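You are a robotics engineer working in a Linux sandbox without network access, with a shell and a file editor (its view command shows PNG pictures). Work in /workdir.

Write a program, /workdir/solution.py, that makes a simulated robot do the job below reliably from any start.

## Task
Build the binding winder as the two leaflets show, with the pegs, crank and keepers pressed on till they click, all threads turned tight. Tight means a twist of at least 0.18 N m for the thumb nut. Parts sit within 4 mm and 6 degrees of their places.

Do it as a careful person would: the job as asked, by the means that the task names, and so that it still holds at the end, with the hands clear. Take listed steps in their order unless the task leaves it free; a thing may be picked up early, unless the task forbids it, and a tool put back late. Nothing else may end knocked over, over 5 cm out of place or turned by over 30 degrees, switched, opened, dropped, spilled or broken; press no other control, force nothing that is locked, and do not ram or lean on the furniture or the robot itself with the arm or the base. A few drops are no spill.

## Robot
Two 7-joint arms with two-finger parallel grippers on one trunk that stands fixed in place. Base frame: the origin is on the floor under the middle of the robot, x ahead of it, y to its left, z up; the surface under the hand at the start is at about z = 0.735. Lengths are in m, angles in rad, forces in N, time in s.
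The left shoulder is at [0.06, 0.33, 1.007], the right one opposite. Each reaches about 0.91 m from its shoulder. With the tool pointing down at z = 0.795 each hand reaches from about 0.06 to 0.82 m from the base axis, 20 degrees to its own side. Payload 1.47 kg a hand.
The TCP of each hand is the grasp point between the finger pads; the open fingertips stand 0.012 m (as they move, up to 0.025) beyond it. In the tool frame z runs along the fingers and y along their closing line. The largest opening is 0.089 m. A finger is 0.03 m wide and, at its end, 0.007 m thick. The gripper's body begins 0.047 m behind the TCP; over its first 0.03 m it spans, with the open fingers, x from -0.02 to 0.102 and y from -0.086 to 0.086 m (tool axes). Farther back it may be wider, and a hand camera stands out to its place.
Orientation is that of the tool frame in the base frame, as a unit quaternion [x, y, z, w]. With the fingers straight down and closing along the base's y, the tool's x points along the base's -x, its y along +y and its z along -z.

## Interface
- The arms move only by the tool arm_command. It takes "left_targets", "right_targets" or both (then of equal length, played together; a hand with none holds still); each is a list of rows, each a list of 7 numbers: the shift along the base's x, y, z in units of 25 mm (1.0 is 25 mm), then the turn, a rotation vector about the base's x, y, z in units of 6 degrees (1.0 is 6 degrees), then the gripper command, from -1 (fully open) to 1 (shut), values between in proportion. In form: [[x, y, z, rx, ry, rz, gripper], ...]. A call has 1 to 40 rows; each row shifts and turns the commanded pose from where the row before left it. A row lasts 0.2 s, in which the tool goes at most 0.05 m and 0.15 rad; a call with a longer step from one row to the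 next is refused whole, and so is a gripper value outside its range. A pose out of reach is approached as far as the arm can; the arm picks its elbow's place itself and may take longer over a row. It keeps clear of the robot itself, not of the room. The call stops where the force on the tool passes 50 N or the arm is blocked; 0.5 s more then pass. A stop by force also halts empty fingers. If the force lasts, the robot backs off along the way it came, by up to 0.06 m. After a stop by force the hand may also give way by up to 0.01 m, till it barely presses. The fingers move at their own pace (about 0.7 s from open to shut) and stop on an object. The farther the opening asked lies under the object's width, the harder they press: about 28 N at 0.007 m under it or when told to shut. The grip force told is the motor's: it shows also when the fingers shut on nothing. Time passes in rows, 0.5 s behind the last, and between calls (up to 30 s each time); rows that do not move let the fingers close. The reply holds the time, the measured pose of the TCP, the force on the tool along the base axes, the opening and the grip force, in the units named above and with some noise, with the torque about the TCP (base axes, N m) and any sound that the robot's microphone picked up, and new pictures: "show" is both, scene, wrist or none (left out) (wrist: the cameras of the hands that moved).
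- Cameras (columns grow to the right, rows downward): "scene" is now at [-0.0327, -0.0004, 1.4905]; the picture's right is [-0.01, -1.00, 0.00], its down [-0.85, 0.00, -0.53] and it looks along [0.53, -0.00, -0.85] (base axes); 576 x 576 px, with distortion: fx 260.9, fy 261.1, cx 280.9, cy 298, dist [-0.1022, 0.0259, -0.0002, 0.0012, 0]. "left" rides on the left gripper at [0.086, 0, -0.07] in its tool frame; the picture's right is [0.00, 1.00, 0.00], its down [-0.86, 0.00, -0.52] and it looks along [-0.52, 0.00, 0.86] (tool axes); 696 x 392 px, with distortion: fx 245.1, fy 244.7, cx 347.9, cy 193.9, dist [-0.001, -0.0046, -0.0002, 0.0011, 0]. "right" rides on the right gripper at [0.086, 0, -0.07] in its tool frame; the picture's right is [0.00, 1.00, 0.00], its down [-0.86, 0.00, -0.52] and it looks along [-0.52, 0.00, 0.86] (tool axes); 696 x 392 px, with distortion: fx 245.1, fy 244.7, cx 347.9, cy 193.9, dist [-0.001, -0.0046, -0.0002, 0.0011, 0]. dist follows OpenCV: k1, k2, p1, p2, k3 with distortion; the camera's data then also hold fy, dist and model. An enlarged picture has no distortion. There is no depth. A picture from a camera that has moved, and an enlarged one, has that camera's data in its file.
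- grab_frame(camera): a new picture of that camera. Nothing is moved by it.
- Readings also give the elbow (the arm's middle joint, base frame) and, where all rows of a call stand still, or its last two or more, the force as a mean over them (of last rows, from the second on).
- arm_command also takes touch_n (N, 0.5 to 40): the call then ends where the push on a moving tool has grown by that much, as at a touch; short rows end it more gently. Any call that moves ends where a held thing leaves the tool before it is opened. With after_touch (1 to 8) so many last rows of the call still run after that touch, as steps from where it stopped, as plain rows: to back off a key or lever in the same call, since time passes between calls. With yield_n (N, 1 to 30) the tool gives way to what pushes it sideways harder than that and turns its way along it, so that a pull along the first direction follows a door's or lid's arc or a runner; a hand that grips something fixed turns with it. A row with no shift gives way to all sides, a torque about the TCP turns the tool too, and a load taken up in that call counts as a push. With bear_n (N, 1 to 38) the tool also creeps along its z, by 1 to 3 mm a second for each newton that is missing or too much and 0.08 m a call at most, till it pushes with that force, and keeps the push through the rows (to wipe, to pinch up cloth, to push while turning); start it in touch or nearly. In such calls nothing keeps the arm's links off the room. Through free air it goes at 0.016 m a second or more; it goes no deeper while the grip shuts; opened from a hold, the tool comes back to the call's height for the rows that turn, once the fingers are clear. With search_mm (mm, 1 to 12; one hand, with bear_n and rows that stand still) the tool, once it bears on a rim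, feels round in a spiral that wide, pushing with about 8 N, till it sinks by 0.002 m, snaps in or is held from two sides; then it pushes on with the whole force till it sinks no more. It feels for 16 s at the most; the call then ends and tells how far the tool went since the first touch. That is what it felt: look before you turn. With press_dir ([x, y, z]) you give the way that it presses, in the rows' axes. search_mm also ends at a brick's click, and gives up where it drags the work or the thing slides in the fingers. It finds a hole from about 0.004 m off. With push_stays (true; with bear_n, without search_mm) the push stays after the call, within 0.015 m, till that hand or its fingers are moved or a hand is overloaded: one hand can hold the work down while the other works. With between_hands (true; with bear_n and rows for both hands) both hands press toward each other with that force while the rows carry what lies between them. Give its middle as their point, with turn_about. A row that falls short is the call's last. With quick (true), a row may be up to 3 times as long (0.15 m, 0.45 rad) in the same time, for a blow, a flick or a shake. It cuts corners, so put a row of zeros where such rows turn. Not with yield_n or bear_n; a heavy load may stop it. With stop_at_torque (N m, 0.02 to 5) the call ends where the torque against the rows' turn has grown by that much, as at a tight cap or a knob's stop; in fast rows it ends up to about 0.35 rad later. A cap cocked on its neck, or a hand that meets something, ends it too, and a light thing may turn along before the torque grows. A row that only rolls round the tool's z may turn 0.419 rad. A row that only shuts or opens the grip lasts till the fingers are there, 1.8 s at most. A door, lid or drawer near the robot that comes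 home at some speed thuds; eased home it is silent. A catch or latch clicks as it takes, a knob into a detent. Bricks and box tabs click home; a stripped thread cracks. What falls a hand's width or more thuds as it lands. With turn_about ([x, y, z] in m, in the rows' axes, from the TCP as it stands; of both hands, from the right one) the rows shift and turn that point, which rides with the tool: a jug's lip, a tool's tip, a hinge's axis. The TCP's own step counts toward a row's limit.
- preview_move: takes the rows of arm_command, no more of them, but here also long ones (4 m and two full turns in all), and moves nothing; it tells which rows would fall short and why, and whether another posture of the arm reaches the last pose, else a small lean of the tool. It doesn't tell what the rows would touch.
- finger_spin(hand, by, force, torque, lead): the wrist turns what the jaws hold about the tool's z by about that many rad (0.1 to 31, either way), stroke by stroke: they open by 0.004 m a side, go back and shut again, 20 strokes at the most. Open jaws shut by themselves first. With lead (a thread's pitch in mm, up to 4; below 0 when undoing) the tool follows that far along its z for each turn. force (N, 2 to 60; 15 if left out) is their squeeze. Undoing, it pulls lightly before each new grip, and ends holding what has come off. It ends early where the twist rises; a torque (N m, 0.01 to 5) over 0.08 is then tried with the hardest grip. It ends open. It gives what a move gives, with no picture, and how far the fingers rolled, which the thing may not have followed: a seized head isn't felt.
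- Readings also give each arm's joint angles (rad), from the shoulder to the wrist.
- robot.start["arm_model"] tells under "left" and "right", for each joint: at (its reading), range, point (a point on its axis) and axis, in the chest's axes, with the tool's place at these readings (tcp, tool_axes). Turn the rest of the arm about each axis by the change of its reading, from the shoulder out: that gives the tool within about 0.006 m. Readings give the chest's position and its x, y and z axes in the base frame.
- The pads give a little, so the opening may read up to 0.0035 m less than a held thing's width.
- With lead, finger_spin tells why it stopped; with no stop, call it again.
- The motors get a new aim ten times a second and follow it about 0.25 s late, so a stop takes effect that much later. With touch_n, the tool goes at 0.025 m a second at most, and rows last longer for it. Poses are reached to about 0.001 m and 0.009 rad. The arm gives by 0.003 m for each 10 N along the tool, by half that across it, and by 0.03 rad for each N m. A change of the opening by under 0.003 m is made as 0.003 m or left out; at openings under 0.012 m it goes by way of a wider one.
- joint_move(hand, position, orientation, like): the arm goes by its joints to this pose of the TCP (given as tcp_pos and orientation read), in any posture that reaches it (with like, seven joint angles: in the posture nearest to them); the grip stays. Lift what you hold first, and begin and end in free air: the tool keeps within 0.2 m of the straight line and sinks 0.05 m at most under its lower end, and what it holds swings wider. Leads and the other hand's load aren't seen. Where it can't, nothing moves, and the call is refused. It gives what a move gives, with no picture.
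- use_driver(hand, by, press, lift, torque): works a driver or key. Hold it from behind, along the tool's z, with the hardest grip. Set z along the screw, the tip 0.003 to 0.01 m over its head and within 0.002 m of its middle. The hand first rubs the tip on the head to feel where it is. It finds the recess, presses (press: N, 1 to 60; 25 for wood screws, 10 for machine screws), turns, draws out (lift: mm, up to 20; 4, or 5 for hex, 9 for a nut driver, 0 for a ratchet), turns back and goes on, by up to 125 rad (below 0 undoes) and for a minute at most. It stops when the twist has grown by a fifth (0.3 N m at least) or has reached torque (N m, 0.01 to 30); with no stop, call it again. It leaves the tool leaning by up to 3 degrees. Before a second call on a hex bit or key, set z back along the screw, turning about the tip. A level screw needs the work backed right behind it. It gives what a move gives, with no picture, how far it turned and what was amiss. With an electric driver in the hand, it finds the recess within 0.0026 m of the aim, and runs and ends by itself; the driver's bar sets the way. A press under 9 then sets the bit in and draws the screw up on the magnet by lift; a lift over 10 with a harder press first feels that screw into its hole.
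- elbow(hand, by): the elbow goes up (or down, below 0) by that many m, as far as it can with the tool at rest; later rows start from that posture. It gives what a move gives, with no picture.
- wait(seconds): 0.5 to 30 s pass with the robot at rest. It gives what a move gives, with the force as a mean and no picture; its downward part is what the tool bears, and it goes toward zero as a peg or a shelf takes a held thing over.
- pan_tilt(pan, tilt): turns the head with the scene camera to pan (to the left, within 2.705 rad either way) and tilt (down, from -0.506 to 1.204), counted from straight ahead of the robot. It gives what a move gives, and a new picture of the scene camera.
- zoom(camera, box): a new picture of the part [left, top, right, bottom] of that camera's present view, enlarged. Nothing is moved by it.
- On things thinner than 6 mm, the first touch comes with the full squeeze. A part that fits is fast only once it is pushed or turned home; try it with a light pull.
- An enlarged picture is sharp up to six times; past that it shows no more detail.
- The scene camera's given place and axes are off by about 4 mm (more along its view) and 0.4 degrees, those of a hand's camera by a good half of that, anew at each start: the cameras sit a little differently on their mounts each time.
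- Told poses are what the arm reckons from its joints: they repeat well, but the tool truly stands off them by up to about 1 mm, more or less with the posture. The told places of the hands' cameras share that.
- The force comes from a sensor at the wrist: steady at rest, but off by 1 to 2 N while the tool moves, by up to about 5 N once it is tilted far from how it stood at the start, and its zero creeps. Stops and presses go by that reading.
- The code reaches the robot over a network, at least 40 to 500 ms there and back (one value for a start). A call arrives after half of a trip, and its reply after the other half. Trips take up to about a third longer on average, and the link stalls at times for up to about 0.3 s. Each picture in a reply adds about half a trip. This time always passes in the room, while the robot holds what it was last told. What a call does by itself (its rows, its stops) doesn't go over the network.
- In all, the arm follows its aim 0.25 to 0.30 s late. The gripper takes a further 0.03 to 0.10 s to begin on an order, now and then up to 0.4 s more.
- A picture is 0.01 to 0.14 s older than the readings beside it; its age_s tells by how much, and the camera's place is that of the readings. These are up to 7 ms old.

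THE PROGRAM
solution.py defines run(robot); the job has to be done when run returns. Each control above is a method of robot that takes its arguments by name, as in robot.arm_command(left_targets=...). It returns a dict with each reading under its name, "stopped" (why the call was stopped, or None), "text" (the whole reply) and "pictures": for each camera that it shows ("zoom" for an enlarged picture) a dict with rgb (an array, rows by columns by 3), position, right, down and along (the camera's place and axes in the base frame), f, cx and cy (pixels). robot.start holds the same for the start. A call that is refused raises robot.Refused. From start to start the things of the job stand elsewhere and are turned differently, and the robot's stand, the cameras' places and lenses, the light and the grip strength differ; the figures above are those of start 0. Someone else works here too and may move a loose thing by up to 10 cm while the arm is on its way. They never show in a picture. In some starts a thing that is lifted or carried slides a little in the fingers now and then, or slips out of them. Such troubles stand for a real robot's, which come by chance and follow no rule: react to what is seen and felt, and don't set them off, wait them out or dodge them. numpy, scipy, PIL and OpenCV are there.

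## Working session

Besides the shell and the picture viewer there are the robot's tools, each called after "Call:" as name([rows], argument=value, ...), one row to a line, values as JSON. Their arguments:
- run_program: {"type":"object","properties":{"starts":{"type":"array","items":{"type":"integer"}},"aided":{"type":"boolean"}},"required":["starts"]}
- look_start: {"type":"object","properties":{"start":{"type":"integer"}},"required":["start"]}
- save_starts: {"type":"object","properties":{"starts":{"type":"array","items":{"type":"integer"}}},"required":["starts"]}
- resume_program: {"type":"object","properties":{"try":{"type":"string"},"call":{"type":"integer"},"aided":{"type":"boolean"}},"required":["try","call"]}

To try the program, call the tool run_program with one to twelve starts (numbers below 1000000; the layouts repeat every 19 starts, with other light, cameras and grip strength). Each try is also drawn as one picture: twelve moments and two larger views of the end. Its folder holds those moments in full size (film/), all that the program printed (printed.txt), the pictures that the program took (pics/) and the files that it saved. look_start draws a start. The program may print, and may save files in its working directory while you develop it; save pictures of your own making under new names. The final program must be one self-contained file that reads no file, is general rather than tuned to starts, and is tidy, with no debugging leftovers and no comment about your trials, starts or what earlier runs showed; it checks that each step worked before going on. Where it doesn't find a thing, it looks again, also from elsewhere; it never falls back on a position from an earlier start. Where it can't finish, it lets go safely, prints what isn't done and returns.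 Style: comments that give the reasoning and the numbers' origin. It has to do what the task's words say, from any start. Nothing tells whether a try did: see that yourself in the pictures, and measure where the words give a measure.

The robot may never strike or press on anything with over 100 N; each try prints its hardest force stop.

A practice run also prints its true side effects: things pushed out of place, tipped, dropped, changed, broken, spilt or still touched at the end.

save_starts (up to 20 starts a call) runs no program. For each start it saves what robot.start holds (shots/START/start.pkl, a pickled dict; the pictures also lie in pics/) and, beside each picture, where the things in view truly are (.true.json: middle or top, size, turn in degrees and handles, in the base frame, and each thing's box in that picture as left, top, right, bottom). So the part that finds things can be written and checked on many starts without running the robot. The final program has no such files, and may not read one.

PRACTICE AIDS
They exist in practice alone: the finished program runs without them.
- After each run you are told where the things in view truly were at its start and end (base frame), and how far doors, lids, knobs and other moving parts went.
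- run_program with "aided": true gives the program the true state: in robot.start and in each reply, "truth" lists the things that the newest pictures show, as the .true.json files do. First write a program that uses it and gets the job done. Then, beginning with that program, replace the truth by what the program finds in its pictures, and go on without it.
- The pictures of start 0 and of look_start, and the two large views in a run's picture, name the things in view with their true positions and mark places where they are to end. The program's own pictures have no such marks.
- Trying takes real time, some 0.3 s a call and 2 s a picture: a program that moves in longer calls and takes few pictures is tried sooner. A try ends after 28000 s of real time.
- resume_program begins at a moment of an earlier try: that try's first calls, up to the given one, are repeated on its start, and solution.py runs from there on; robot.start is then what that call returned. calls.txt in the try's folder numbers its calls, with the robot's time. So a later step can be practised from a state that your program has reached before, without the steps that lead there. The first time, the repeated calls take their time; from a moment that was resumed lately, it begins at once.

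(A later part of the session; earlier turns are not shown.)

```bash
cd /workdir && cat src/k_hands.py
```

```text
# ---------------------------------------------------------------------------------------------
# Handling
# ---------------------------------------------------------------------------------------------

PRESSED = {"peg": 63, "crank": 17, "keeper": 20}    # parts that click home, and the height (mm) of their tops
SLACK = dict.fromkeys(PRESSED, 5 * MM)              # how far they stand out until then


class Handler(Lookout):
    """Takes parts, and puts them down or on."""

    def __init__(self, robot):
        super().__init__(robot)
        self.held_width = 0

    def check_load(self, hand):
        if abs(hand.width - self.held_width) > 4 * MM:
            raise Setback(f"the {hand.load.kind} has slipped")

    def held_grip(self, hand):
        return Grips(hand.load.kind, [(inverse(hand.load.offset), self.held_width, 0, 0)], proven=True)

    def plan(self, things, seat):
        """The best next transfer of any of these things, as (thing, reach to take, reach to leave)."""
        for care in (1, 0.4, 0):
            plans = []
            for thing in things:
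                rooms = {name: self.room(hand, thing, care=care, parked=True) for name, hand in self.hands.items()}
                plan = plan_transfer(self.world, thing, seat, rooms)
                if plan:
                    plans.append((plan[0] + FAIR_COST * (plan[2].seat is None), thing, *plan[1:]))
            if plans:
                return min(plans, key=lambda plan: plan[0])[1:]
        self.world.doubts += [(thing.kind, thing.middle) for thing in things]
        raise Setback(f"no hand gets at the {seat.kind}")

    def take(self, thing, reach):
        """Pick a thing up.  False if it turns out to lie so that the planned grip will not do."""
        hand = self.hands[reach.hand]
        self.go_to(hand, reach.q)
        hand.command([hand.row(opening=reach.opening)] * 2)
        planned = thing.T
        if thing.carrier:
            self.measure_stand(self.views_of(hand, thing), thing)
        else:
            self.find_again(hand, thing)
        grip = Grips(thing.kind, [(reach.grip, reach.width, 0, 0)], proven=True)
        site = Site(self.room(hand, thing, care=reach.care / 2), hand.name, grip, thing.T, True, reach.seat, hand.q)
        reach = distance(thing.kind, thing.T, planned) < 0.02 and site.best(0)
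        if not reach or not hand.is_near(reach.path[0]):
            return False
        _, T, lifted = reach.path
        hand.asked = reach.opening
        hand.go(reach.path[0])
        hand.settle(shifted(T, -0.045 * T[:3, 2]))
        hand.move(shifted(T, -4 * MM * T[:3, 2]), 5 * MM, touch_n=6)
        if norm((hand.T - T)[:3, 3]) > 7 * MM:
            raise Setback(f"the fingers met something short of the {thing.kind}")
        hand.move(T, 1.5 * MM, touch_n=4)
        hand.set_opening(0)
        # The pads give, so a held part reads up to 3.5 mm less than its width.
        if not -4 * MM < hand.width - reach.width < 2.5 * MM:
            raise Setback(f"the fingers did not close on the {thing.kind} as meant")
        thing.put(reach.part, hand)
        hand.load, self.held_width = thing, hand.width
        hand.go(shifted(hand.T, (lifted - T)[:3, 3]), 12 * MM)
        self.check_load(hand)
        return True

    def release(self, hand, reach):
        """Open, and leave along the fingers."""
        thing, hand.load = hand.load, None
        thing.put(thing.T, seat=reach.seat)
        hand.command([hand.row(opening=reach.opening)] * 2)
        hand.go(shifted(hand.T, -0.02 * hand.T[:3, 2]), 7 * MM)
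        hand.go(shifted(hand.T, (0.02 - STAND_OFF) * hand.T[:3, 2]), rest=1)

    def reach_for(self, hand, T, seat=None, near=False):
        """How the hand brings what it holds to a pose, in the grip that it now has."""
        for care in (0.6, 0):
            room = self.room(hand, care=care, parked=True)
            reach = Site(room, hand.name, self.held_grip(hand), T, False, seat, hand.q if near else None).best(0)
            if reach and (not near or hand.is_near(reach.path[0])):
                return reach
        return None

    def set_down(self, hand, T=None):
        """Lay what the hand holds on the board: at T, or else wherever that goes best."""
        thing = hand.load
        reach = T is not None and self.reach_for(hand, T)
        if not reach:
            reaches = filter(None, (self.reach_for(hand, T) for T in stopovers(self.world, thing, 6)))
            reach = min(reaches, key=lambda reach: reach.cost, default=None)
        if not reach:
            raise Setback(f"there is no place to put the {thing.kind} down")
        self.go_to(hand, reach.q)
        hand.command([hand.row()])
        self.check_load(hand)
        with contextlib.suppress(Setback):
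            self.measure_load([self.view_load(hand)], hand)
        reach = self.reach_for(hand, shifted(reach.part, -reach.short * UP), near=True) or reach
        hand.go(reach.path[0])
        hand.go(shifted(reach.path[1], 0.015 * UP), 15 * MM)
        hand.move(shifted(reach.path[1], -(2 * MM + reach.short) * UP), 1.5 * MM, touch_n=3)
        self.release(hand, reach)
        thing.T = self.world.settled(thing.kind, levelled(thing.kind, thing.T)[0])

    def sight(self, hand, seat, reach):
        """Measure the held part and its seat in the same pictures, from two places that show past the part."""
        hover = reach.path[0]
        outward = unit((carry(hover, CAMERA_MOUNT[:3, 3]) - reach.part[:3, 3]) * (1, 1, 0))
        entry = seat.T[:3, 3] + seat.axis * seat.travel
        stand, load = [], []
        for side in (-1, 1):
            hand.go(shifted(hover, 0.02 * UP - 0.025 * outward + side * 0.035 * np.cross(UP, outward)), rest=1)
            self.check_load(hand)
            stand += self.views_of(hand, seat.carrier) + [self.rig.look(hand.name, entry[None], 0.03)]
            load.append(self.view_load(hand))
        self.measure_load(load, hand)
        self.measure_stand(stand, seat.carrier)

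    def lower(self, hand, home, axis, travel):
        """Go down to home, slowly where the part enters and where it comes to rest.  Returns what is left of the way."""
        left = (hand.T - home)[:3, 3] @ axis
        # A first touch is often just a chamfer nudging the part over, so a firmer one follows while it goes on.
        for touch in (4, 7, 7, 7):
            steps, before = [], left
            while left > -3 * MM:
                steps.append(1.2 * MM if left < 8 * MM or travel - 4 * MM < left < travel + 8 * MM else 5 * MM)
                left -= steps[-1]
            hand.command([hand.row(-axis * step) for step in steps[:40]] + [hand.row()] * (not steps), touch_n=touch)
            left = (hand.T - home)[:3, 3] @ axis
            if left < 1.2 * MM or (touch > 4 and before - left < 1.2 * MM):
                break
        return left

    def insert(self, hand, seat, reach):
        """Put the held part on its seat and let go.  True if the hand then sees it there."""
        thing = hand.load
        self.go_to(hand, reach.q)
        self.sight(hand, seat, reach)
        reach = self.reach_for(hand, seat.T, seat, near=True)
        if not reach:
            raise Setback(f"the {thing.kind} cannot be put on as it is held")
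        home, axis, travel = reach.path[1], seat.axis, seat.travel - reach.short
        hand.go(reach.path[0])
        hand.settle(shifted(home, axis * (travel + 5 * MM)))
        left = self.lower(hand, home, axis, travel)
        if left > travel - 6 * MM and left > 3 * MM:
            hand.bear(10, -axis, 2, search_mm=4)
            left = (hand.T - home)[:3, 3] @ axis
            if 1.2 * MM < left < travel - 2 * MM:
                left = self.lower(hand, home, axis, travel)
        self.check_load(hand)
        if left > min(travel - 3 * MM, 12 * MM):
            hand.go(shifted(hand.T, axis * (travel + 0.02 - left)), 8 * MM)
            raise Setback(f"the {thing.kind} stuck {left / MM:.0f} mm short of its place")
        self.release(hand, reach)
        return self.measure_standing([self.view_of(hand, thing)], thing, SLACK.get(thing.kind, 0))

    def advance(self, seat, new_grip):
        """Do the next thing toward getting a part onto the seat.  Returns the part once it is seen to be there."""
        thing = next((thing for thing in self.world.things if thing.seat is seat), None)
        if thing:
            if self.inspect(thing, SLACK.get(thing.kind, 0)):
                return thing
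            thing.put(thing.T)
            raise Setback(f"the {thing.kind} did not stay in its place")
        hand = next((hand for hand in self.hands.values() if hand.load), None)
        if hand is None:
            things = [thing for thing in self.world.all(seat.kind) if thing.carrier is None or thing.kind == "reel"]
            if not things:
                raise Setback(f"no {seat.kind} is to be seen")
            thing, take, leave = self.plan(things, seat)
            hand = self.hands[take.hand]
            if not self.take(thing, take):
                return None
            if not leave.seat:
                return self.set_down(hand, leave.part)
        elif new_grip:
            return self.set_down(hand)
        thing, reach = hand.load, self.reach_for(hand, seat.T, seat)
        if not reach:
            return self.set_down(hand)
        return thing if self.insert(hand, seat, reach) else None

    def bring(self, seat):
        """Get a part of the seat's kind onto the seat, by way of stopovers if need be."""
        setbacks = 0
        for _ in range(24):
            try:
                # A grip that has failed twice is given up for a new one.
                thing = self.advance(seat, new_grip=setbacks % 3 == 2)
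                if thing:
                    return thing
            except Setback as setback:
                setbacks += 1
                if setbacks > 11:
                    break
                self.recover(setback)
        raise GiveUp(f"the {seat.kind} could not be put in its place")

    def back_off(self):
        """Bring both hands up from the work; an empty one opens and leaves along its fingers."""
        for hand in self.hands.values():
            if hand.load and abs(hand.width - self.held_width) > 4 * MM and hand.width < 4 * MM:
                hand.load.put(hand.load.T)
                hand.load = None
            if hand.load:
                self.held_width = hand.width
                hand.move(shifted(hand.T, 0.04 * UP), 10 * MM)
            elif hand.T[2, 3] < 0.95:
                if hand.asked < hand.width - 3 * MM:
                    hand.set_opening(min(hand.width + 10 * MM, FULL_OPENING))
                hand.move(shifted(hand.T, -0.06 * hand.T[:3, 2]), 10 * MM)

    def recover(self, setback):
        """Get clear and look at everything anew.  The next attempt comes from another side, if that is not much worse."""
        print(f"Trying again: {setback}")
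        self.shunned.append(self.last_stance)
        for _ in range(3):
            with contextlib.suppress(Setback):
                self.back_off()
                return self.take_stock()
        raise GiveUp("the arms cannot get clear of the work")

    def pressing_stance(self, tip):
        """The hand, tool pose and posture for bringing the shut fingertips to a point from above."""
        leans = [(0, np.eye(3))] + [(a / 8, rot(heading(way) * a * DEG)) for a in (10, 20) for way in np.arange(4) * np.pi / 2]
        candidates = [(cost, turned(tool_down(tip + UP * fingertip(0), yaw * DEG), lean, tip))
                      for cost, lean in leans for yaw in range(0, 360, 30)]
        stances = [(stance[0] + hand.is_at(PARKED[name]), hand, *stance[1:]) for name, hand in self.hands.items()
                   for stance in [self.room(hand, parked=True).stance(name, candidates, 0, 0.05)] if stance]
        if not stances:
            raise Setback("no hand gets at the part to press it")
        return min(stances, key=lambda stance: stance[0])[1:]

    def press(self, thing):
        """Push a part home with the shut fingertips.  True once it has clicked."""
        top = UP * PRESSED[thing.kind] * MM
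        tip = carry(thing.T, top) + 7 * MM * UP
        hand, T, q = self.pressing_stance(tip)
        hand.set_opening(0)
        self.go_to(hand, q)
        hand.command([hand.row()])
        self.measure_stand(self.views_of(hand, thing), thing, SLACK[thing.kind])
        hand.settle(shifted(T, carry(thing.T, top) + 7 * MM * UP - tip))
        zero, clicks = hand.reading("force"), self.rig.clicks
        hand.move(shifted(hand.T, -16 * MM * UP), 1.5 * MM, touch_n=3)
        # A peg leans in its hole, and the axle under the crank in its own; the fingertips draw them upright.
        foot = {"peg": thing, "crank": thing.carrier}.get(thing.kind)
        lean = (carry(thing.T, top) - foot.seat.T[:3, 3]) * (1, 1, 0) if foot else np.zeros(3)
        line = hand.T[:3, 3] - lean
        hand.move(shifted(hand.T, -lean - UP * MM), 2 * MM, rest=2)
        # Ten steps reach 40 N, over the 35 N that the stiffest fit takes; then the push sways to free a cocked part.
        for step in range(24):
            if self.rig.clicks == clicks:
                hand.push(-UP, line + heading(step) * 2 * MM * (step > 11), zero, 40)
        hand.let_up(shifted(hand.T, MM * UP), zero)
        hand.go(shifted(hand.T, -0.05 * hand.T[:3, 2]), 12 * MM, rest=1)
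        clicked = self.rig.clicks > clicks
        self.measure_standing([self.view_of(hand, thing)], thing, SLACK[thing.kind])
        return clicked
```

```bash
cd /workdir && cat src/l_job.py; cat t27.py
```

```text
# ---------------------------------------------------------------------------------------------
# The thumb nut.  The axle turns freely in the block, so one hand brakes it while the other screws.
# ---------------------------------------------------------------------------------------------

STROKE = 300 * DEG              # as much as the last joint gives, in whole flats of the twelve-sided nut
SINK = 1.25 * MM                # what the nut goes down in a stroke; the thread's pitch is 1.5 mm
NUT_OPENING = 44 * MM
NUT_GRIP = 87 * MM              # the fingertips' height on the axle; from there the pads cover all of the nut's way
TIGHT = 0.28                    # N m: the 0.18 asked for, and half as much again for the sensor and for friction
# The space that the screwing hand sweeps with fingers, knuckles and camera, from its TCP upward.
SWEPT = Shape([lathe(profile, sides=16) for profile in (
    [(33, -25), (38, 16)], [(42, 14), (56, 30), (74, 50), (74, 66)], [(98, 64), (112, 86), (60, 180)])], spacing=6 * MM)


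class Screwing:
    """Two hands at the reel: the worker holds the nut from above, the brake hovers 4 mm over the lower disc."""

    def __init__(self, worker, braking):
        self.worker, self.brake, self.braking = worker, worker.other, braking
        self.middle, self.zero = worker.T[:3, 3], self.brake.reading("force")

    def twist(self):
        return float(self.worker.reading("torque")[2])

    def brake_on(self, force):
        for _ in range(9):
            if self.brake.push(-UP, self.braking[:3, 3], self.zero, force + 1) > force - 1:
                return
        raise Setback("the braking fingers do not find the disc")

    def brake_off(self):
        self.brake.let_up(self.braking, self.zero)

    def new_grip(self):
        """The brake is lifted first, or it would tip the axle.  The barely open fingers keep the nut in their middle."""
        self.brake_off()
        worker = self.worker
        back = (JOINT_SIGN[worker.name][6] * worker.q[6] + 2.7) // (30 * DEG) * 30 * DEG
        worker.command([worker.row(opening=38 * MM)] * 2 + [worker.row(self.middle - worker.T[:3, 3])]
                       + worker.roll_rows(-back - 1e-3) + [worker.row(), worker.row(opening=0)])
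        if not 0.027 < worker.width < 0.033:
            raise Setback("the fingers have lost the nut")

    def stroke(self):
        """Turn the nut on; True if it met resistance.  It runs at 0.025 N m, and a brake of 6 N holds about 0.15."""
        worker, slack = self.worker, self.twist()
        self.brake_on(6)
        stopped = worker.command([worker.row(-UP * SINK)] + worker.roll_rows(STROKE) + [worker.row()],
                                 stop_at_torque=0.1)["stopped"]
        return bool(stopped) or self.twist() - slack > 0.08

    def tighten(self):
        """Turn in small steps until the twist is enough.  The axle slips under the brake at 0.023 N m for each newton."""
        worker, slack = self.worker, self.twist()
        for force in (15, 22):
            self.brake_on(force)
            for _ in range(7):
                worker.command(worker.roll_rows(0.1) + [worker.row()] * 2)
                if self.twist() - slack > TIGHT:
                    return True
            if self.twist() - slack < 0.1:
                break
        return False

    def run(self):
        # From the thread's start to the seat it is a little over seven strokes.
        for _ in range(14):
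            resisted = self.stroke()
            self.new_grip()
            if resisted:
                if self.tighten():
                    return self.brake_off()
                self.new_grip()
        raise Setback("the nut does not come tight")


class Builder(Handler):

    def nut_stances(self, axle, nut):
        """Which hand screws and which brakes, with the tool pose and the first posture of each."""
        foot, plans = axle.seat.T[:3, 3], []
        # The brake is the edge of the shut fingertips, laid on the lower disc's rim between the roll and the upper disc.
        brakes = []
        for way, slope, flip in itertools.product(np.arange(24) * 15 * DEG, (27, 30), (1, -1)):
            along = heading(way) * np.cos(slope * DEG) - UP * np.sin(slope * DEG)
            across = heading(way) * np.sin(slope * DEG) + UP * np.cos(slope * DEG)
            edge = foot + (37 + 4) * MM * UP - 39 * MM * heading(way)
            brakes.append((slope / 60, tool_pose(edge + 6.8 * MM * across - fingertip(0) * along, across * flip, along)))
        grip = foot + UP * (NUT_GRIP + fingertip(30 * MM))
        rolls = [(0, tool_down(grip, yaw * DEG)) for yaw in range(0, 360, 30)]
        for worker in self.hands.values():
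            screw = self.room(worker, axle, nut, parked=True).stance(worker.name, rolls, NUT_OPENING, 0.07)
            if not screw:
                continue
            q = np.r_[screw[2][:6], -2.7 * JOINT_SIGN[worker.name][6]]
            low = follow(worker.name, q, shifted(tool_at(worker.name, q), -0.08 * UP))
            if low is None:
                continue
            swept = [(SWEPT, pose(p=grip - 2 * MM * UP))]
            room = Room(self.world, [], (worker.name, low, NUT_OPENING), swept, 0.5, self.shunned)
            brake = room.stance(worker.other.name, brakes, 0, 0.06)
            if brake:
                plans.append((screw[0] + brake[0], worker, q, brake[1], brake[2]))
        if not plans:
            raise Setback("the hands cannot both get at the reel")
        return min(plans, key=lambda plan: plan[0])[1:]

    def grip_nut(self, worker, q, axle, nut):
        """Grip the nut from above and set the axle upright with it."""
        self.go_to(worker, q)
        worker.command([worker.row(opening=NUT_OPENING)] * 2)
        self.measure_stand(self.views_of(worker, nut), nut, (THREAD_START - SEATS["nut"]) * MM)
        foot = axle.seat.T[:3, 3]
        upright = tool_down(foot + UP * (NUT_GRIP + fingertip(30 * MM)), yaw_of(worker.T) + np.pi)
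        leaning = turned(upright, swing(UP, nut.middle - foot), foot)
        worker.settle(shifted(leaning, -0.035 * leaning[:3, 2]))
        worker.move(leaning, 4 * MM, touch_n=6)
        worker.set_opening(0)
        if not 0.027 < worker.width < 0.033 or norm((worker.T - leaning)[:3, 3]) > 4 * MM:
            raise Setback("the fingers did not close on the nut")
        worker.move(upright, 2 * MM, rest=1)
        axle.T = nearest_twin(axle.kind, axle.seat.T, axle.T)

    def screw_nut(self, axle, nut):
        worker, q, braking, brake_q = self.nut_stances(axle, nut)
        brake, planned = worker.other, axle.seat.T[:3, 3]
        self.grip_nut(worker, q, axle, nut)
        braking = shifted(braking, axle.seat.T[:3, 3] - planned)
        brake.set_opening(0)
        self.last_stance = brake.name, tool_at(brake.name, brake_q)
        brake.travel(brake_q, self.room(brake))
        brake.settle(shifted(braking, -0.025 * braking[:3, 2]))
        brake.move(braking, 3 * MM, rest=2, touch_n=5)
        if norm((brake.T - braking)[:3, 3]) > 3 * MM:
            raise Setback("the braking fingers met something")
        Screwing(worker, braking).run()
        worker.command([worker.row(opening=NUT_OPENING)] * 2)
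        worker.go(shifted(worker.T, 0.08 * UP))
        brake.go(shifted(braking, -0.06 * braking[:3, 2]))
        nut.offset = nearest_twin("nut", nut.seat.offset, nut.offset)
        self.measure_stand(self.views_of(worker, nut), nut, 3 * MM)
        if (nut.middle - carry(nut.seat.T, nut.shape.centre))[2] > 4 * MM:
            raise Setback("the nut has stuck above its seat")

    # -----------------------------------------------------------------------------------------
    # The job
    # -----------------------------------------------------------------------------------------

    def persist(self, step, *arguments):
        for _ in range(4):
            try:
                return step(*arguments)
            except Setback as setback:
                reason = setback
                self.recover(setback)
        raise GiveUp(reason)

    def click_home(self, seat):
        """Put a part on its seat and press it until it clicks.  One that has come off meanwhile is put on anew."""
        clicks = self.rig.clicks
        for _ in range(5):
            thing = self.bring(seat)
            try:
                if self.rig.clicks > clicks or self.press(thing):
                    return thing
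            except Setback as setback:
                self.recover(setback)
        raise GiveUp(f"the {seat.kind} does not click")

    @property
    def axle(self):
        return next(thing for thing in self.world.things if thing.kind.startswith("axle"))

    def axle_seat(self, kind, height, drop):
        return Seat(kind, self.axle, at_mm(0, 0, height), AXLE_LENGTH - height, drop)

    def base_seat(self, kind, offset, travel, drop=0):
        return Seat(kind, self.world.all("base")[0], offset, travel, drop)

    def merge(self, thing):
        """From here on the thing is a part of the reel."""
        axle, kind = self.axle, "reel" if thing.kind == "crank" else "axle+" + thing.kind
        axle.T = axle.T @ spin(yaw_of(thing.offset))
        self.stock = [other for other in self.stock if other not in (axle.kind, thing.kind)] + [kind]
        axle.kind = kind
        self.world.things.remove(thing)

    def stand_axle(self):
        self.bring(Seat("axle", self.world.all("block")[0], at_mm(0, 0, 4), 22))

    def slide_on(self, kind, drop):
        self.merge(self.bring(self.axle_seat(kind, SEATS[kind], drop)))

    def start_nut(self):
        nut = self.bring(self.axle_seat("nut", THREAD_START, 3))
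        nut.seat = self.axle_seat("nut", SEATS["nut"], 0)

    def tighten_nut(self):
        nut = self.world.all("nut")[0]
        self.persist(self.screw_nut, self.axle, nut)
        self.merge(nut)

    def fit_crank(self):
        self.merge(self.click_home(self.axle_seat("crank", SEATS["crank"], 6)))

    # Holes and mortises are 16 mm deep in the 22 mm base.
    def fit_peg(self, x):
        self.click_home(self.base_seat("peg", at_mm(x, -52, 6), 16, 6))

    def fit_upright(self, x):
        self.bring(self.base_seat("upright", at_mm(x, 25, 6), 16, 3))

    def lay_reel(self):
        """The reel lies on the floors of the forks, its hubs between them and its crank hanging down on the right."""
        self.bring(self.base_seat("reel", pose(np.c_[-UP, EY, EX], np.array([-60, 25, 82]) * MM), 32))

    def fit_keeper(self, number):
        self.click_home(Seat("keeper", self.world.all("upright")[number], at_mm(0, 0, 83), 9, 2))

    def put_down(self):
        """Lay down what a hand still holds, and take both hands away."""
        for hand in self.hands.values():
            for action in [self.set_down] * 2 * bool(hand.load) + [self.park] * 2:
                try:
                    if hand.load or action == self.park:
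                        action(hand)
                except Setback:
                    with contextlib.suppress(Setback):
                        self.back_off()


# The steps in the leaflets' order.
JOB = [("find the parts", Builder.set_up),
       ("stand the axle in the rest block", Builder.stand_axle),
       ("slide the roll on", Builder.slide_on, "roll", 12),
       ("slide the disc on", Builder.slide_on, "disc", 6),
       ("put the thumb nut on", Builder.start_nut),
       ("turn the thumb nut tight", Builder.tighten_nut),
       ("press the crank on", Builder.fit_crank),
       ("press the left peg in", Builder.fit_peg, -22),
       ("press the right peg in", Builder.fit_peg, 22),
       ("set the left upright in", Builder.fit_upright, -45),
       ("set the right upright in", Builder.fit_upright, 45),
       ("lay the reel into the forks", Builder.lay_reel),
       ("press the first keeper on", Builder.fit_keeper, 0),
       ("press the second keeper on", Builder.fit_keeper, 1)]


def run(robot):
    builder = Builder(robot)
    for number, (_, step, *arguments) in enumerate(JOB):
        try:
            builder.shunned = []
            step(builder, *arguments)
        except (GiveUp, Setback) as reason:
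            print(f"Stopped, because {reason}. Not done: {', '.join(name for name, *_ in JOB[number:])}.")
            break
    else:
        print("The binding winder is built.")
    builder.put_down()
from dv import *
import faulthandler;faulthandler.enable();faulthandler.dump_traceback_later(100,exit=True)
Z=sorted(glob.glob('runs/022_start51/pics/*_zoom.png'))[-6:];V=[]
for z in Z:
    j=json.load(open(z[:-3]+'json'));j['rgb']=cv2.imread(z)[...,::-1].copy();V.append(view_of('scene',j))
v=stitch(V);t0=time.time()
b=ck('022_start51',0)
for h in HANDS: b.rig.readings[h+'_joint angles']=PARKED[h]
for h in HANDS: v.screens+=arm_pieces(h,PARKED[h],.088,tool_at(h,PARKED[h]))
b.furnish(v);print(time.time()-t0,flush=True)
find_parts(v,b.world,b.stock);print([(t.kind,(t.middle*1000).round()) for t in b.world.things],time.time()-t0)
```

```bash
cd /workdir && cat src/j_eyes.py
```

```text
# ---------------------------------------------------------------------------------------------
# Looking
# ---------------------------------------------------------------------------------------------

GOOD_SHARE = 0.5                # a right fit finds 70 to 90 % of a model's edges, a wrong one under half
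# How far a part leans as a rule: the axle has a millimetre of play all round in the block's 22 mm deep hole.
AXLE_LEAN, UPRIGHT_LEAN, OTHER_LEAN = 4.5 * DEG, 0.6 * DEG, 1.5 * DEG
# Where the table can be, before the board is found; the last two points are the leaflets' tops.
TABLE_AT_FIRST = np.array([(x, y, TABLE_Z) for x in (0.15, 0.5, 0.85) for y in (-0.5, 0.1, 0.68)]
                          + [(0.92, y, 1.0) for y in (-0.5, 0.4)])
# Until the parts are found, the space that they may stand in is kept clear.
UNSEEN = Shape([cuboid((-500, 500), (-250, 300), (0, 150))], spacing=20 * MM)


class Lookout:
    """Keeps the picture of the world up to date, and moves the arms through it."""

    def __init__(self, robot):
        self.rig, self.world = Rig(robot), None
        self.hands = self.rig.hands
        self.last_stance, self.shunned = None, []
        self.stock = ["axle", "roll", "disc", "nut", "crank"] + ["peg", "upright", "keeper"] * 2
        self.all_found = False
        self.imagine_wall()

    def imagine_wall(self):
        """Until the board is found, the wall is taken to be as close to the right arm as still lets it park."""
        hand = self.hands["right"]
        outermost = (arm_balls(hand.name, [hand.q, PARKED[hand.name]])[..., 1] - BALL_RADII).min()
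        for room in (0.015, 0.02, 0.03, 0.045, 0.07):
            self.world = World(pose(rot(-UP * 90 * DEG), (0.45, outermost - room + TABLE_END, TABLE_Z)), [])
            if find_route(self.room(hand, parked=True), hand.name, hand.q, PARKED[hand.name], hand.hull(), self.rig.chance):
                return

    def room(self, hand, *left_out, care=1.0, parked=False):
        """The hand's surroundings, with the other arm where it is or, for planning, parked."""
        other = hand.other
        unseen = [] if self.all_found else [(UNSEEN, self.world.board)]
        return Room(self.world, [hand.load, *left_out], (other.name, PARKED[other.name] if parked else other.q, other.width),
                    unseen, care, self.shunned)

    def park(self, hand):
        hand.travel(PARKED[hand.name], self.room(hand))

    def go_to(self, hand, q):
        self.last_stance = hand.name, tool_at(hand.name, q)
        self.park(hand.other)
        hand.travel(q, self.room(hand))

    def hover(self, hand, points, yaws):
        """Take the hand, fingers down, to one of the points; False if none is in reach."""
        candidates = [(0.5 * k, tool_down(p, yaw)) for k, p in enumerate(points) for yaw in yaws]
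        stance = self.room(hand, parked=True).stance(hand.name, candidates, hand.width, 0)
        if stance:
            self.go_to(hand, stance[2])
            hand.command([hand.row()])
        return bool(stance)

    def overview(self):
        """The whole table in the head camera, with the arms out of the way."""
        for hand in self.hands.values():
            self.park(hand)
        return self.rig.survey("scene", TABLE_AT_FIRST, 3, 2)

    def furnish(self, view):
        """A new world with the board, the leaflets, the base and the block."""
        board = find_board(view)
        # A leaflet that is not made out is taken to fill all the room behind the board.
        leaflets = [find_leaflet(view, board, *leaflet) or (cuboid((-620, 620), (200, 500), (0, 270)), board)
                    for leaflet in LEAFLETS]
        self.world = World(board, leaflets)
        if len(find_parts(view, self.world, FLATS)) < 2:
            raise Setback("the base or the rest block is not in view")
        return [self.world.all(kind)[0] for kind in FLATS]

    def turn_head(self, point):
        aim = point - self.rig.told("scene")[:3, 3]
        reply = self.rig.call("pan_tilt", pan=float(np.arctan2(aim[1], aim[0])),
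                              tilt=float(np.clip(np.arctan2(-aim[2], np.hypot(*aim[:2])), 0, 1.2)))
        self.rig.lenses["scene"] = reply["pictures"]["scene"]

    def set_up(self):
        """Find the fixed things, and the errors of all three cameras."""
        for aim in ((0.45, 0.05, TABLE_Z), (0.55, 0.15, TABLE_Z), (0.4, 0, TABLE_Z)):
            try:
                flats = self.furnish(self.overview())
                for hand, flat in zip(self.hands.values(), flats):
                    self.calibrate_hand(hand, flat)
                return self.calibrate_head(flats)
            except Setback as setback:
                print(f"Looking again: {setback}")
                self.turn_head(np.array(aim))
        raise GiveUp("the work place could not be made out")

    def calibrate_hand(self, hand, flat):
        """Three views of a flat part, with nothing but the last joint turned between them, give the camera's mount."""
        above = np.r_[flat.T[:2, 3], 0.96]
        inward = unit((SHOULDER[hand.name] - above) * (1, 1, 0))
        if not self.hover(hand, [above + inward * step for step in (0, 0.05, 0.1, 0.15)], np.arange(8) * np.pi / 4):
            raise Setback(f"the {flat.kind} is out of reach")
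        self.find_again(hand, flat)
        views, sign = [], JOINT_SIGN[hand.name][6]
        for last_joint in (-2, 0, 2):
            hand.command(hand.roll_rows(sign * (last_joint - hand.q[6]) + 1e-3) + [hand.row()] * 2)
            views.append(self.rig.look(hand.name, flat.corners, 0.02))
        flat.T = slide_onto_edges(views[1], flat.shape, flat.T, 10 * MM)
        # The task gives the mounts' errors as a good half of 4 mm and 0.4 degrees.
        correction, (flat.T,), share = calibrate(
            views, [(flat.shape, flat.T, self.world.resting(flat.kind, 0.005))], 2.5 * MM, 0.3 * DEG)
        if share < GOOD_SHARE:
            raise Setback(f"the {hand.name} camera's views of the {flat.kind} do not agree")
        self.rig.corrections[hand.name] = correction

    def calibrate_head(self, measured):
        """The head camera's error, from where it shows the parts that the hands' cameras have measured."""
        view = self.overview()
        pairs = [(flat, seen.T) for flat, seen in zip(measured, self.furnish(view)) if norm(flat.middle - seen.middle) < 0.025]
        if pairs:
            shift = np.mean([(flat.T - T)[:3, 3] for flat, T in pairs], 0)
            board = shifted(self.world.board, shift * (1, 1, 0))
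            things = [(flat.shape, flat.T, near_pose(flat.shape, flat.T, MM, 0.005)) for flat, _ in pairs]
            things.append((SHAPES["board"], board, near_pose(SHAPES["board"], board, (0.01, 0.01, MM), (0.002, 0.002, 0.02))))
            self.rig.corrections["scene"] = calibrate([view], things, 5 * MM, 0.4 * DEG, shift @ view.told[:3, :3])[0]
            view.T = view.told @ self.rig.corrections["scene"]
            self.furnish(view)
        self.take_stock(view)

    def vantages(self, first):
        """Views of the table: the given one, and then the hands' from above and from both sides."""
        yield first
        for yaw, across, hand in itertools.product((0, np.pi), (0.3, 0.05), self.hands.values()):
            middle = carry(self.world.board, (-SIDE[hand.name] * across, 0, 0))
            above = [np.r_[middle[0] + (0.08 if yaw else 0) - back, middle[1], 1.05] for back in (0, 0.07, 0.14)]
            if not hand.load and self.hover(hand, above, [yaw + turn for turn in (-0.5, 0, 0.5)]):
                yield self.rig.survey(hand.name, middle + rectangle(0, 0, 0, 0.3, 0.25), 2, 2)

    def take_stock(self, view=None):
        """Find all the parts that lie about, afresh."""
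        view = view or self.overview()
        for thing in self.world.loose():
            self.world.things.remove(thing)
        flats = [thing for thing in self.world.things if thing.kind in FLATS]
        missing, self.all_found = list(self.stock), False
        for thing in self.world.things:
            if thing.carrier:
                missing.remove(thing.kind)
        for view in self.vantages(view):
            flats = [flat for flat in flats if not self.refind(view, flat)]
            for thing in find_parts(view, self.world, missing):
                missing.remove(thing.kind)
            if not missing and not flats:
                break
        self.all_found = True
        if flats:
            raise GiveUp(f"the {flats[0].kind} is no longer to be seen")

    def refind(self, view, thing):
        """Look for a loose thing anywhere in the view, and correct its pose; False if it is not there."""
        everything = self.world.things
        self.world.things = [other for other in everything if other is not thing and not other.rides_on(thing)]
        found = find_parts(view, self.world, [thing.kind], thing.T)
        self.world.things = everything
        for again in found:
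            thing.T = nearest_twin(thing.kind, again.T, thing.T)
        return bool(found)

    def find_again(self, hand, thing):
        """Look at a loose thing with the hand's camera, and all round its place if it has been moved."""
        if self.refind(self.rig.look(hand.name, thing.corners, 0.025), thing):
            return
        around = thing.middle + rectangle(0, 0, 0, 0.14, 0.14)
        if not (self.refind(self.rig.survey(hand.name, around, 2, 2), thing)
                and self.refind(self.rig.look(hand.name, thing.corners, 0.025), thing)):
            self.world.doubts.append((thing.kind, thing.middle))
            raise Setback(f"the {thing.kind} is not where it was")

    def measure_flat(self, views, flat):
        """Measure the base or the block, which may have been pushed a little."""
        others, knowledge = self.world.pieces(flat), self.world.resting(flat.kind, 0.005)
        starts = flat.T, slide_onto_edges(views[0], flat.shape, flat.T, 12 * MM, others)
        T, share = best_fit(fit(views, flat.shape, start, knowledge, 4 * MM, others) for start in starts)
        if share < GOOD_SHARE:
            raise Setback(f"the {flat.kind} is not where it was")
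        flat.T = T

    def measure_standing(self, views, thing, rise=0.0):
        """Measure a part that stands in its seat, or up to rise above it, and may lean.  False if it is not there."""
        shape, seat, others = thing.shape, thing.seat, self.world.pieces(thing)
        # What sits on the axle tips with it, about the axle's foot.
        root = seat.carrier.seat if seat.carrier.kind.startswith("axle") else seat
        lean = AXLE_LEAN if root.carrier.kind == "block" else UPRIGHT_LEAN if thing.kind == "upright" else OTHER_LEAN
        keyed, foot = thing.kind in ("upright", "keeper"), root.T[:3, 3]

        def turned_like(T, other):
            T = nearest_twin(thing.kind, T, other)
            return T if keyed else T @ spin(yaw_of(inverse(T) @ other))

        placed = turned_like(seat.T, thing.T)
        upright = placed if root is seat else turned_like(root.T @ seat.offset, thing.T)
        play = 0.5 * MM + rise * np.abs(seat.axis @ upright[:3, :3]) + OTHER_LEAN * norm(seat.T[:3, 3] - foot) * (EX + EY)

        def knowledge(T):
            return near_pose(shape, turned_like(upright, T), play, (lean, lean, DEG if keyed else 0.3),
                             upright[:3, :3], carry(inverse(upright), foot))(T)

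        starts = [thing.T] + [shifted(placed, seat.axis * rise * share) for share in ((0, 0.5, 1) if rise else (0,))]
        if lean == AXLE_LEAN:
            starts += [turned(upright, rot(heading(way * DEG) * lean), foot) for way in range(0, 360, 45)]
        T, share = best_fit(fit(views, shape, start, knowledge, 3 * MM, others) for start in starts)
        if thing.kind in ("crank", "reel"):
            spun = [(T if share > GOOD_SHARE else placed) @ spin(a * DEG) for a in range(0, 360, 15)]
            T, share = best_fit(fit(views, shape, start, knowledge, 3 * MM, others) for start in spun)
        if share > GOOD_SHARE:
            thing.T = T
        return share > GOOD_SHARE

    def measure_stand(self, views, thing, rise=0.0):
        """Measure a thing and what it stands in."""
        if thing.carrier is None:
            return self.measure_flat(views, thing)
        # What is under the thing may be hidden.  If it has been moved instead, the thing will not be found either.
        with contextlib.suppress(Setback):
            self.measure_stand(views, thing.carrier)
        if not self.measure_standing(views, thing, rise):
            raise Setback(f"the {thing.kind} is not in its place")

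    def view_of(self, hand, thing):
        return self.rig.look(hand.name, thing.corners, 0.012)

    def views_of(self, hand, thing):
        """One view of the thing, and one of each thing under it."""
        return ([] if thing.carrier is None else self.views_of(hand, thing.carrier)) + [self.view_of(hand, thing)]

    def inspect(self, thing, rise=0.0):
        """Measure a seated thing from above, with either hand and from either side.  False if it is not there."""
        top = np.r_[thing.middle[:2], thing.corners[:, 2].max()]
        for yaw, hand in itertools.product((0, np.pi), sorted(self.hands.values(), key=lambda h: norm(SHOULDER[h.name] - top))):
            if not hand.load:
                hand.set_opening(FULL_OPENING)
                if self.hover(hand, [top + UP * z for z in (0.08, 0.12)], [yaw + turn for turn in (-1, -0.5, 0, 0.5, 1)]):
                    with contextlib.suppress(Setback):
                        self.measure_stand(self.views_of(hand, thing), thing, rise)
                        return True
        return False

    def view_load(self, hand):
        return self.rig.look(hand.name, hand.load.corners, 0.012, hand.load).in_frame(hand.T)

    def measure_load(self, views, hand):
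        """Measure how the part sits in the fingers.  It may have slid or turned between the pads, but not off them."""
        thing, shape, held = hand.load, hand.load.shape, hand.load.offset
        pads = UP * (fingertip(hand.width) - 8 * MM)
        pivot = carry(inverse(held), pads)
        T, share = fit(views, shape, held, near_pose(shape, held, (MM, 0.5 * MM, MM), (0.015, 0.04, 0.015), pivot=pivot), 2 * MM)
        loosely = near_pose(shape, held, (6 * MM, 0.5 * MM, 6 * MM), (0.03, 0.3, 0.03), pivot=pivot)
        starts = [turned(held, rot(EY * a * DEG), pads) for a in (0, -7, 7, -16, 16, -28, 28)]
        starts += [slide_onto_edges(views[0], shape, start, 12 * MM) for start in starts]
        # The farther the part would have slid, the better that has to fit.
        fits = [(T, share)] + [fit(views, shape, start, loosely, 4 * MM) for start in starts]
        T, share = max(fits, key=lambda f: f[1] - min(0.12, 15 * distance(thing.kind, f[0], T)))
        if share < 0.8 * GOOD_SHARE:
            raise Setback(f"the {thing.kind} cannot be made out in the fingers")
        thing.offset = T
```

```bash
cd /workdir && cat src/f_world.py; (OMP_NUM_THREADS=1 timeout 200 python3 t27.py 2>&1 | tail -30)
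```

```text
# ---------------------------------------------------------------------------------------------
# What is where
# ---------------------------------------------------------------------------------------------

FLATS = ("base", "block")       # these stay where they are, and the other parts go on them


class Thing:
    """A part.  Its pose is kept relative to its carrier, if it has one: a hand, or the part on which it has its seat."""

    def __init__(self, kind, T):
        self.kind, self.carrier, self.seat, self.offset = kind, None, None, T

    @property
    def shape(self):
        return SHAPES[self.kind]

    @property
    def T(self):
        return self.offset if self.carrier is None else self.carrier.T @ self.offset

    @T.setter
    def T(self, T):
        self.offset = T if self.carrier is None else inverse(self.carrier.T) @ T

    @property
    def middle(self):
        return carry(self.T, self.shape.centre)

    @property
    def corners(self):
        return carry(self.T, self.shape.corners)

    def rides_on(self, other):
        return self.carrier is other or (isinstance(self.carrier, Thing) and self.carrier.rides_on(other))

    def put(self, T, hand=None, seat=None):
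        self.carrier, self.seat = seat.carrier if seat else hand, seat
        self.T = T


class World:
    def __init__(self, board, leaflets):
        self.board, self.leaflets, self.things = board, leaflets, []
        self.doubts = []        # (kind, place) for each time that a part seemed to lie somewhere and could not be had

    def all(self, kind):
        return [thing for thing in self.things if thing.kind == kind]

    def loose(self):
        return [thing for thing in self.things if thing.carrier is None and thing.kind not in FLATS]

    def pieces(self, *left_out):
        """Every piece that may hide something, with its pose."""
        return [(s, thing.T) for thing in self.things if thing not in left_out for s in thing.shape.solids]

    def table(self):
        """Corners of the table top as far back as the leaflets: 1.25 m wide, the board near its front."""
        return carry(self.board, rectangle(0, 0.13, 0, 0.585, 0.32))

    def floor(self, points, kind=None):
        """Height of what lies under the points: table, board, or the top of the base or block."""
        height = np.full(len(points), TABLE_Z)
        flats = [thing for thing in self.things if thing.kind in FLATS and kind not in FLATS]
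        for T, shape in [(self.board, SHAPES["board"])] + [(thing.T, thing.shape) for thing in flats]:
            size = shape.corners.max(0)
            top = T[2, 3] + size[2]
            # What stands beside a thing and seems to reach into it by a few millimetres does not lie on it.
            beside = points[:, 2].min() < top - 6 * MM
            over = (np.abs(carry(inverse(T), points)[:, :2]) < size[:2] - 3 * MM * beside).all(1)
            if shape is not SHAPES["board"]:
                over &= points[:, 2] > top - 5 * MM
            height[over] = np.maximum(height[over], top)
        return height

    def settled(self, kind, T):
        """The pose lowered or raised until the part touches what is under it."""
        skin = carry(T, SHAPES[kind].skin)
        return shifted(T, -UP * (skin[:, 2] - self.floor(skin, kind)).min())

    def at_edge(self, kind, T):
        """The outward directions of those edges of the board that run under the part."""
        local = carry(inverse(self.board) @ T, SHAPES[kind].corners)
        return [self.board[:3, k] * side for k, half in ((0, 0.38), (1, 0.17)) for side in (-1, 1)
                if (side * local[:, k]).min() - 6 * MM < half < (side * local[:, k]).max() + 6 * MM]

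    def resting(self, kind, tilt):
        """Knowledge for a fit: the part lies on something, within this tilt of a way in which it can lie."""
        def knowledge(T):
            expected = shifted(levelled(kind, T)[0], self.settled(kind, T)[:3, 3] - T[:3, 3])
            return near_pose(SHAPES[kind], expected, (0.02, 0.02, (0.25 + tilt) * MM), (tilt, tilt, 0.5))(T)
        return knowledge

    def fit_resting(self, views, kind, T, reach, others=()):
        """Poses of a loose part near T, level and aslant, each with the share of its edges that were found."""
        shape = SHAPES[kind]
        fits = [fit(views, shape, levelled(kind, T)[0], self.resting(kind, 0.005), reach, others)]
        starts, middle = [] if kind in FLATS else [T], carry(fits[0][0], shape.centre)
        if shape.radius < 0.05:
            starts += [turned(fits[0][0], rot(np.cross(UP, outward) * a * DEG), middle)
                       for outward in self.at_edge(kind, T) for a in (15, 33)]
        return fits + [fit(views, shape, start, self.resting(kind, 0.3), reach, others) for start in starts]

    def overlaps(self, kind, T):
        """Whether the part would lie well inside another."""
        skin = carry(T, SHAPES[kind].skin[::3])
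        return any(solid.gap(carry(inverse(thing.T), skin)).min() < -4 * MM for thing in self.things
                   if norm(thing.middle - T[:3, 3]) < thing.shape.radius + 2 * SHAPES[kind].radius
                   for solid in thing.shape.solids)

    def oddity(self, kind, T):
        """A pose that is seldom seen has to fit better by this much to be believed."""
        level, usual = levelled(kind, T)
        slant = norm(rotvec(level[:3, :3] @ T[:3, :3].T))
        return 0.1 * (not usual) + min(1, slant / (3 * DEG)) * (0.03 if self.at_edge(kind, T) else 0.12)


def nearest_twin(kind, T, expected):
    """Of the poses in which the part looks as it does at T, the one that is turned least from the expected one."""
    twins = [T @ twin for twin in [np.eye(4), *TWINS.get(kind, [])]]
    if kind in ROUND:
        between = [P[:3, :3].T @ expected[:3, :3] for P in twins]
        twins = [P @ spin(np.arctan2(R[1, 0] - R[0, 1], R[0, 0] + R[1, 1])) for P, R in zip(twins, between)]
    return max(twins, key=lambda P: np.sum(P[:3, :3] * expected[:3, :3]))


def distance(kind, T, other):
    """How far the part's farthest corner moves between two poses."""
    corners = SHAPES[kind].corners
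    return np.linalg.norm(carry(nearest_twin(kind, T, other), corners) - carry(other, corners), axis=1).max()


def levelled(kind, T):
    """The pose turned into the nearest way in which the part can lie, and whether that is its usual way."""
    up = T[2, :3]
    sides = [(S[:3, :3] @ side, k) for k, side in enumerate(RESTS[kind]) for S in [np.eye(4), *TWINS.get(kind, [])]]
    if kind in ROUND:
        sides = [(heading(np.arctan2(up[1], up[0])) * np.hypot(*side[:2]) + UP * side[2], k) for side, k in sides]
    side, k = max(sides, key=lambda s: s[0] @ up)
    usual = k == 0 or kind == "reel" or (kind == "crank" and k == 1)
    return turned(T, swing(T[:3, :3] @ side, UP), carry(T, SHAPES[kind].centre)), usual


# ---------------------------------------------------------------------------------------------
# Finding the parts by colour and outline
# ---------------------------------------------------------------------------------------------

class Colours:
    """For each colour a map of the view: 1 where it shows, -1 on bare board or table, 0 where nothing can be told."""

    def __init__(self, view, world):
        self.view = view
        self.open = view.cover([world.table()]) & ~view.cover(
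            [carry(T, solid.corners) for solid, T in world.leaflets + view.screens])
        logs = np.log(cv2.GaussianBlur(view.rgb.astype(np.float32), (0, 0), 1) + 8)
        on_board = view.cover([carry(world.board, SHAPES["board"].corners)])
        # Board and table are grey: they give the white balance.  Parts differ from them by over 0.25 in hue.
        tint = logs[..., ::2] - logs[..., 1:2]
        grey = self.open & (np.abs(tint).max(2) < 0.25)
        if grey.sum() < 200:
            grey = np.ones_like(grey)
        red, blue = np.moveaxis(tint - np.median(tint[grey][::7], 0), 2, 0)
        # The table is 0.6 brighter than the board (in logarithms); soft shadows go with a wide median.
        light = logs[..., 1] + 0.6 * on_board
        light -= np.median(light[grey][::7])
        coarse = np.clip(np.where(grey, light, 0)[::6, ::6] * 60 + 160, 0, 255).astype(np.uint8)
        window = int(np.clip(0.11 / view.pixel_size(view.on_plane(view.centre, BOARD_Z)) / 12, 3, 40)) * 2 + 1
        light -= (cv2.resize(cv2.medianBlur(coarse, window), light.shape[::-1]).astype(np.float32) - 160) / 60
        coloured = np.hypot(red, blue) > 0.22
        hue = np.arctan2(blue, red) / DEG
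        masks = {name: coloured & (low < hue) & (hue <= high) for name, low, high in (
            ("pink", 12, 70), ("red", -17, 12), ("brown", -56, -17), ("wood", -70, -45), ("gold", -110, -66))}
        masks["teal"] = red < -0.25
        masks["brown"] &= (hue > -49) | (light < 0)
        dark = np.clip(-(light + 0.22) / 0.1, -1, 1)
        self.maps = {name: np.where(mask, 1, np.where(coloured | (dark == 1), -0.3, -1)) for name, mask in masks.items()}
        # The shade beside the leaflets is as dark as a black part.
        shade = view.cover([carry(T, solid.corners * (1.2, 1, 1)) for solid, T in world.leaflets])
        self.maps["black"] = np.where(coloured, -0.3, dark) * ~shade
        self.maps = {name: (values * self.open).astype(np.float32) for name, values in self.maps.items()}

    def strike_out(self, shape, T):
        """Take a known part's own colours off the maps.  Dark wood in shade may pass for black."""
        for solid in shape.solids:
            if solid.colour:
                covered = cv2.dilate(self.view.cover([carry(T, solid.corners)]).astype(np.uint8), np.ones((5, 5)))
                for colour in [solid.colour] + ["black"] * (solid.colour == "brown"):
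                    np.minimum(self.maps[colour], np.where(covered, -0.2, 1), out=self.maps[colour])

    def silhouettes(self, shape, T, scale):
        """Small masks of the shape, one for each colour; their middle is where the shape's middle shows."""
        middle = carry(T, shape.centre)
        half = int(1.35 * shape.radius / self.view.pixel_size(middle) * scale) + 4
        pixel, masks = self.view.project(middle), {}
        for solid in shape.solids:
            if solid.colour:
                points = ((self.view.project(carry(T, solid.corners)) - pixel) * scale + half) * 16
                mask = masks.setdefault(solid.colour, np.zeros((2 * half + 1,) * 2, np.uint8))
                cv2.fillConvexPoly(mask, cv2.convexHull(points.astype(np.int32)), 1, shift=4)
        return masks, half

    def agreement(self, shape, T, scale=None, around=0):
        """How well the colours suit the shape (1 at best), at its place or shifted by up to so many small pixels."""
        scale = scale or min(1, 24 * self.view.pixel_size(carry(T, shape.centre)) / shape.radius)
        masks, half = self.silhouettes(shape, T, scale)
        corner = self.view.project(carry(T, shape.centre)) * scale - half - around
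        total, area = 0, max(1, sum(int(mask.sum()) for mask in masks.values()))
        for colour, mask in masks.items():
            patch = cv2.warpAffine(self.maps[colour], np.c_[np.eye(2) * scale, -corner], (2 * (half + around) + 1,) * 2)
            rim = cv2.dilate(mask, np.ones((7, 7))) - cv2.dilate(mask, np.ones((3, 3)))
            total = total + cv2.matchTemplate(patch, mask.astype(np.float32), cv2.TM_CCORR) \
                - cv2.matchTemplate(np.maximum(patch, 0), rim.astype(np.float32), cv2.TM_CCORR)
        return total / area

    def guesses(self, world, kind):
        """Rough poses of this kind of part, from every patch of its main colour."""
        view, shape = self.view, SHAPES[kind]
        colour = next(solid.colour for solid in shape.solids if solid.colour)
        patches = cv2.morphologyEx((self.maps[colour] > 0.5).astype(np.uint8), cv2.MORPH_OPEN, np.ones((3, 3)))
        count, labels, boxes, _ = cv2.connectedComponentsWithStats(cv2.dilate(patches, np.ones((5, 5))))
        # The stoutest patches first: shadows along edges are long but thin.
        stoutness = np.zeros(count)
        np.maximum.at(stoutness, labels[patches > 0], cv2.distanceTransform(patches, cv2.DIST_L2, 3)[patches > 0])
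        for left, top, width, height, area in boxes[1:][np.argsort(-stoutness[1:])[:8]].tolist():
            pixel = np.array([left + width / 2, top + height / 2])
            size = view.pixel_size(view.on_plane(pixel, BOARD_Z))
            if area * size ** 2 < 0.12 * shape.radius ** 2:
                continue
            scale = min(1, 20 * size / shape.radius)
            around, found = int(max(width, height) * scale / 2) + 6, []
            for side, up in enumerate(RESTS[kind]):
                still = kind in ROUND and abs(up[2]) > 0.99
                for yaw in np.arange(0, 1 if still else 360, 12) * DEG:
                    R = rot(UP * yaw) @ swing(up, UP)
                    rise = (R @ shape.centre)[2] - (shape.corners @ R[2]).min()
                    T = pose(R, view.on_plane(pixel, BOARD_Z + rise) - R @ shape.centre)
                    merits = self.agreement(shape, T, scale, around)
                    for _ in range(2):
                        _, merit, _, place = cv2.minMaxLoc(merits)
                        found.append((merit, side, R, rise, pixel + (np.array(place) - around) / scale))
                        cv2.circle(merits, place, 10, -1, -1)
            kept = []
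            for merit, side, R, rise, where in sorted(found, key=lambda f: -f[0]):
                alike = [k for k in kept if norm(k[0] - where) * size < 0.5 * shape.radius]
                same_side = [k for k in alike if k[1] == side]
                if merit < max([0.12] + [k[3] - 0.3 for k in alike]) or len(alike) > 5 or len(same_side) > 2 or any(
                        norm(rotvec(k[2] @ S[:3, :3] @ R.T)) < 20 * DEG
                        for k in same_side for S in [np.eye(4), *TWINS.get(kind, [])]):
                    continue
                kept.append((where, side, R, merit))
                floors = world.floor(view.on_plane(where, BOARD_Z + rise) + circle(0, 0, 0.1, 12 * MM, 8), kind)
                for z in {*floors, min(floors.min(), BOARD_Z)}:
                    yield pose(R, view.on_plane(where, z + rise) - R @ shape.centre)

    def rating(self, world, kind, T, share):
        """One figure for how believable a pose is: by its edges, its colours, and how much it accounts for."""
        shape = SHAPES[kind]
        agreement = float(self.agreement(shape, T)[0, 0])
        if agreement < 0.15 or share < 0.35 or world.overlaps(kind, T):
            return 0
        length = len(visible_edges(self.view, shape, T)[0]) * shape.spacing
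        doubts = sum(other == kind and norm(place - carry(T, shape.centre)) < 0.02 for other, place in world.doubts)
        return share + agreement + 0.2 * np.log(max(length, MM) / 0.2) - world.oddity(kind, T) - 0.15 * min(doubts, 3)


def find_parts(view, world, kinds, expected=None):
    """The parts of these kinds (one for each entry) that the view shows and the world lacks; they are added to it.

    A pose that is expected is tried as well, and what is found close to it is believed more readily.
    """
    colours, missing, candidates, found = Colours(view, world), list(kinds), [], []
    for thing in world.things:
        colours.strike_out(thing.shape, thing.T)
    for kind in dict.fromkeys(kinds):
        shape, guesses = SHAPES[kind], list(colours.guesses(world, kind))
        if expected is not None:
            guesses += [expected, slide_onto_edges(view, shape, expected, 8 * MM, world.pieces())]
        for guess in guesses:
            others = world.pieces() if expected is not None else ()
            candidates += [(kind, *f) for f in world.fit_resting([view], kind, guess, 3 * MM + 0.05 * shape.radius, others)]

    def rating(kind, T, share):
        if expected is None or distance(kind, T, expected) > 6 * MM:
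            return colours.rating(world, kind, T, share)
        surprise = max(0, world.oddity(kind, T) - world.oddity(kind, expected))
        return max(colours.rating(world, kind, T, share), share + 0.15 - surprise) + 0.05

    while missing:
        rated = sorted(((rating(*c), c) for c in candidates if c[0] in missing), key=lambda r: -r[0])
        candidates = [candidate for merit, candidate in rated if merit > 0.8]
        if not candidates:
            break
        kind, T, _ = candidates.pop(0)
        found.append(Thing(kind, T))
        world.things.append(found[-1])
        missing.remove(kind)
        colours.strike_out(SHAPES[kind], T)
    return found
2.7474188804626465
[('base', array([501., 120., 755.])), ('block', array([ 557., -145.,  757.])), ('disc', array([ 344., -228.,  752.])), ('roll', array([368., -74., 760.])), ('axle', array([ 499., -306.,  802.])), ('upright', array([334., 337., 790.])), ('upright', array([600., 300., 790.])), ('crank', array([482., 440., 753.])), ('nut', array([355., 451., 750.])), ('keeper', array([360., 536., 745.])), ('keeper', array([398., 281., 754.])), ('peg', array([ 349., -149.,  751.])), ('peg', array([ 630., -138.,  751.]))] 35.194653272628784
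```

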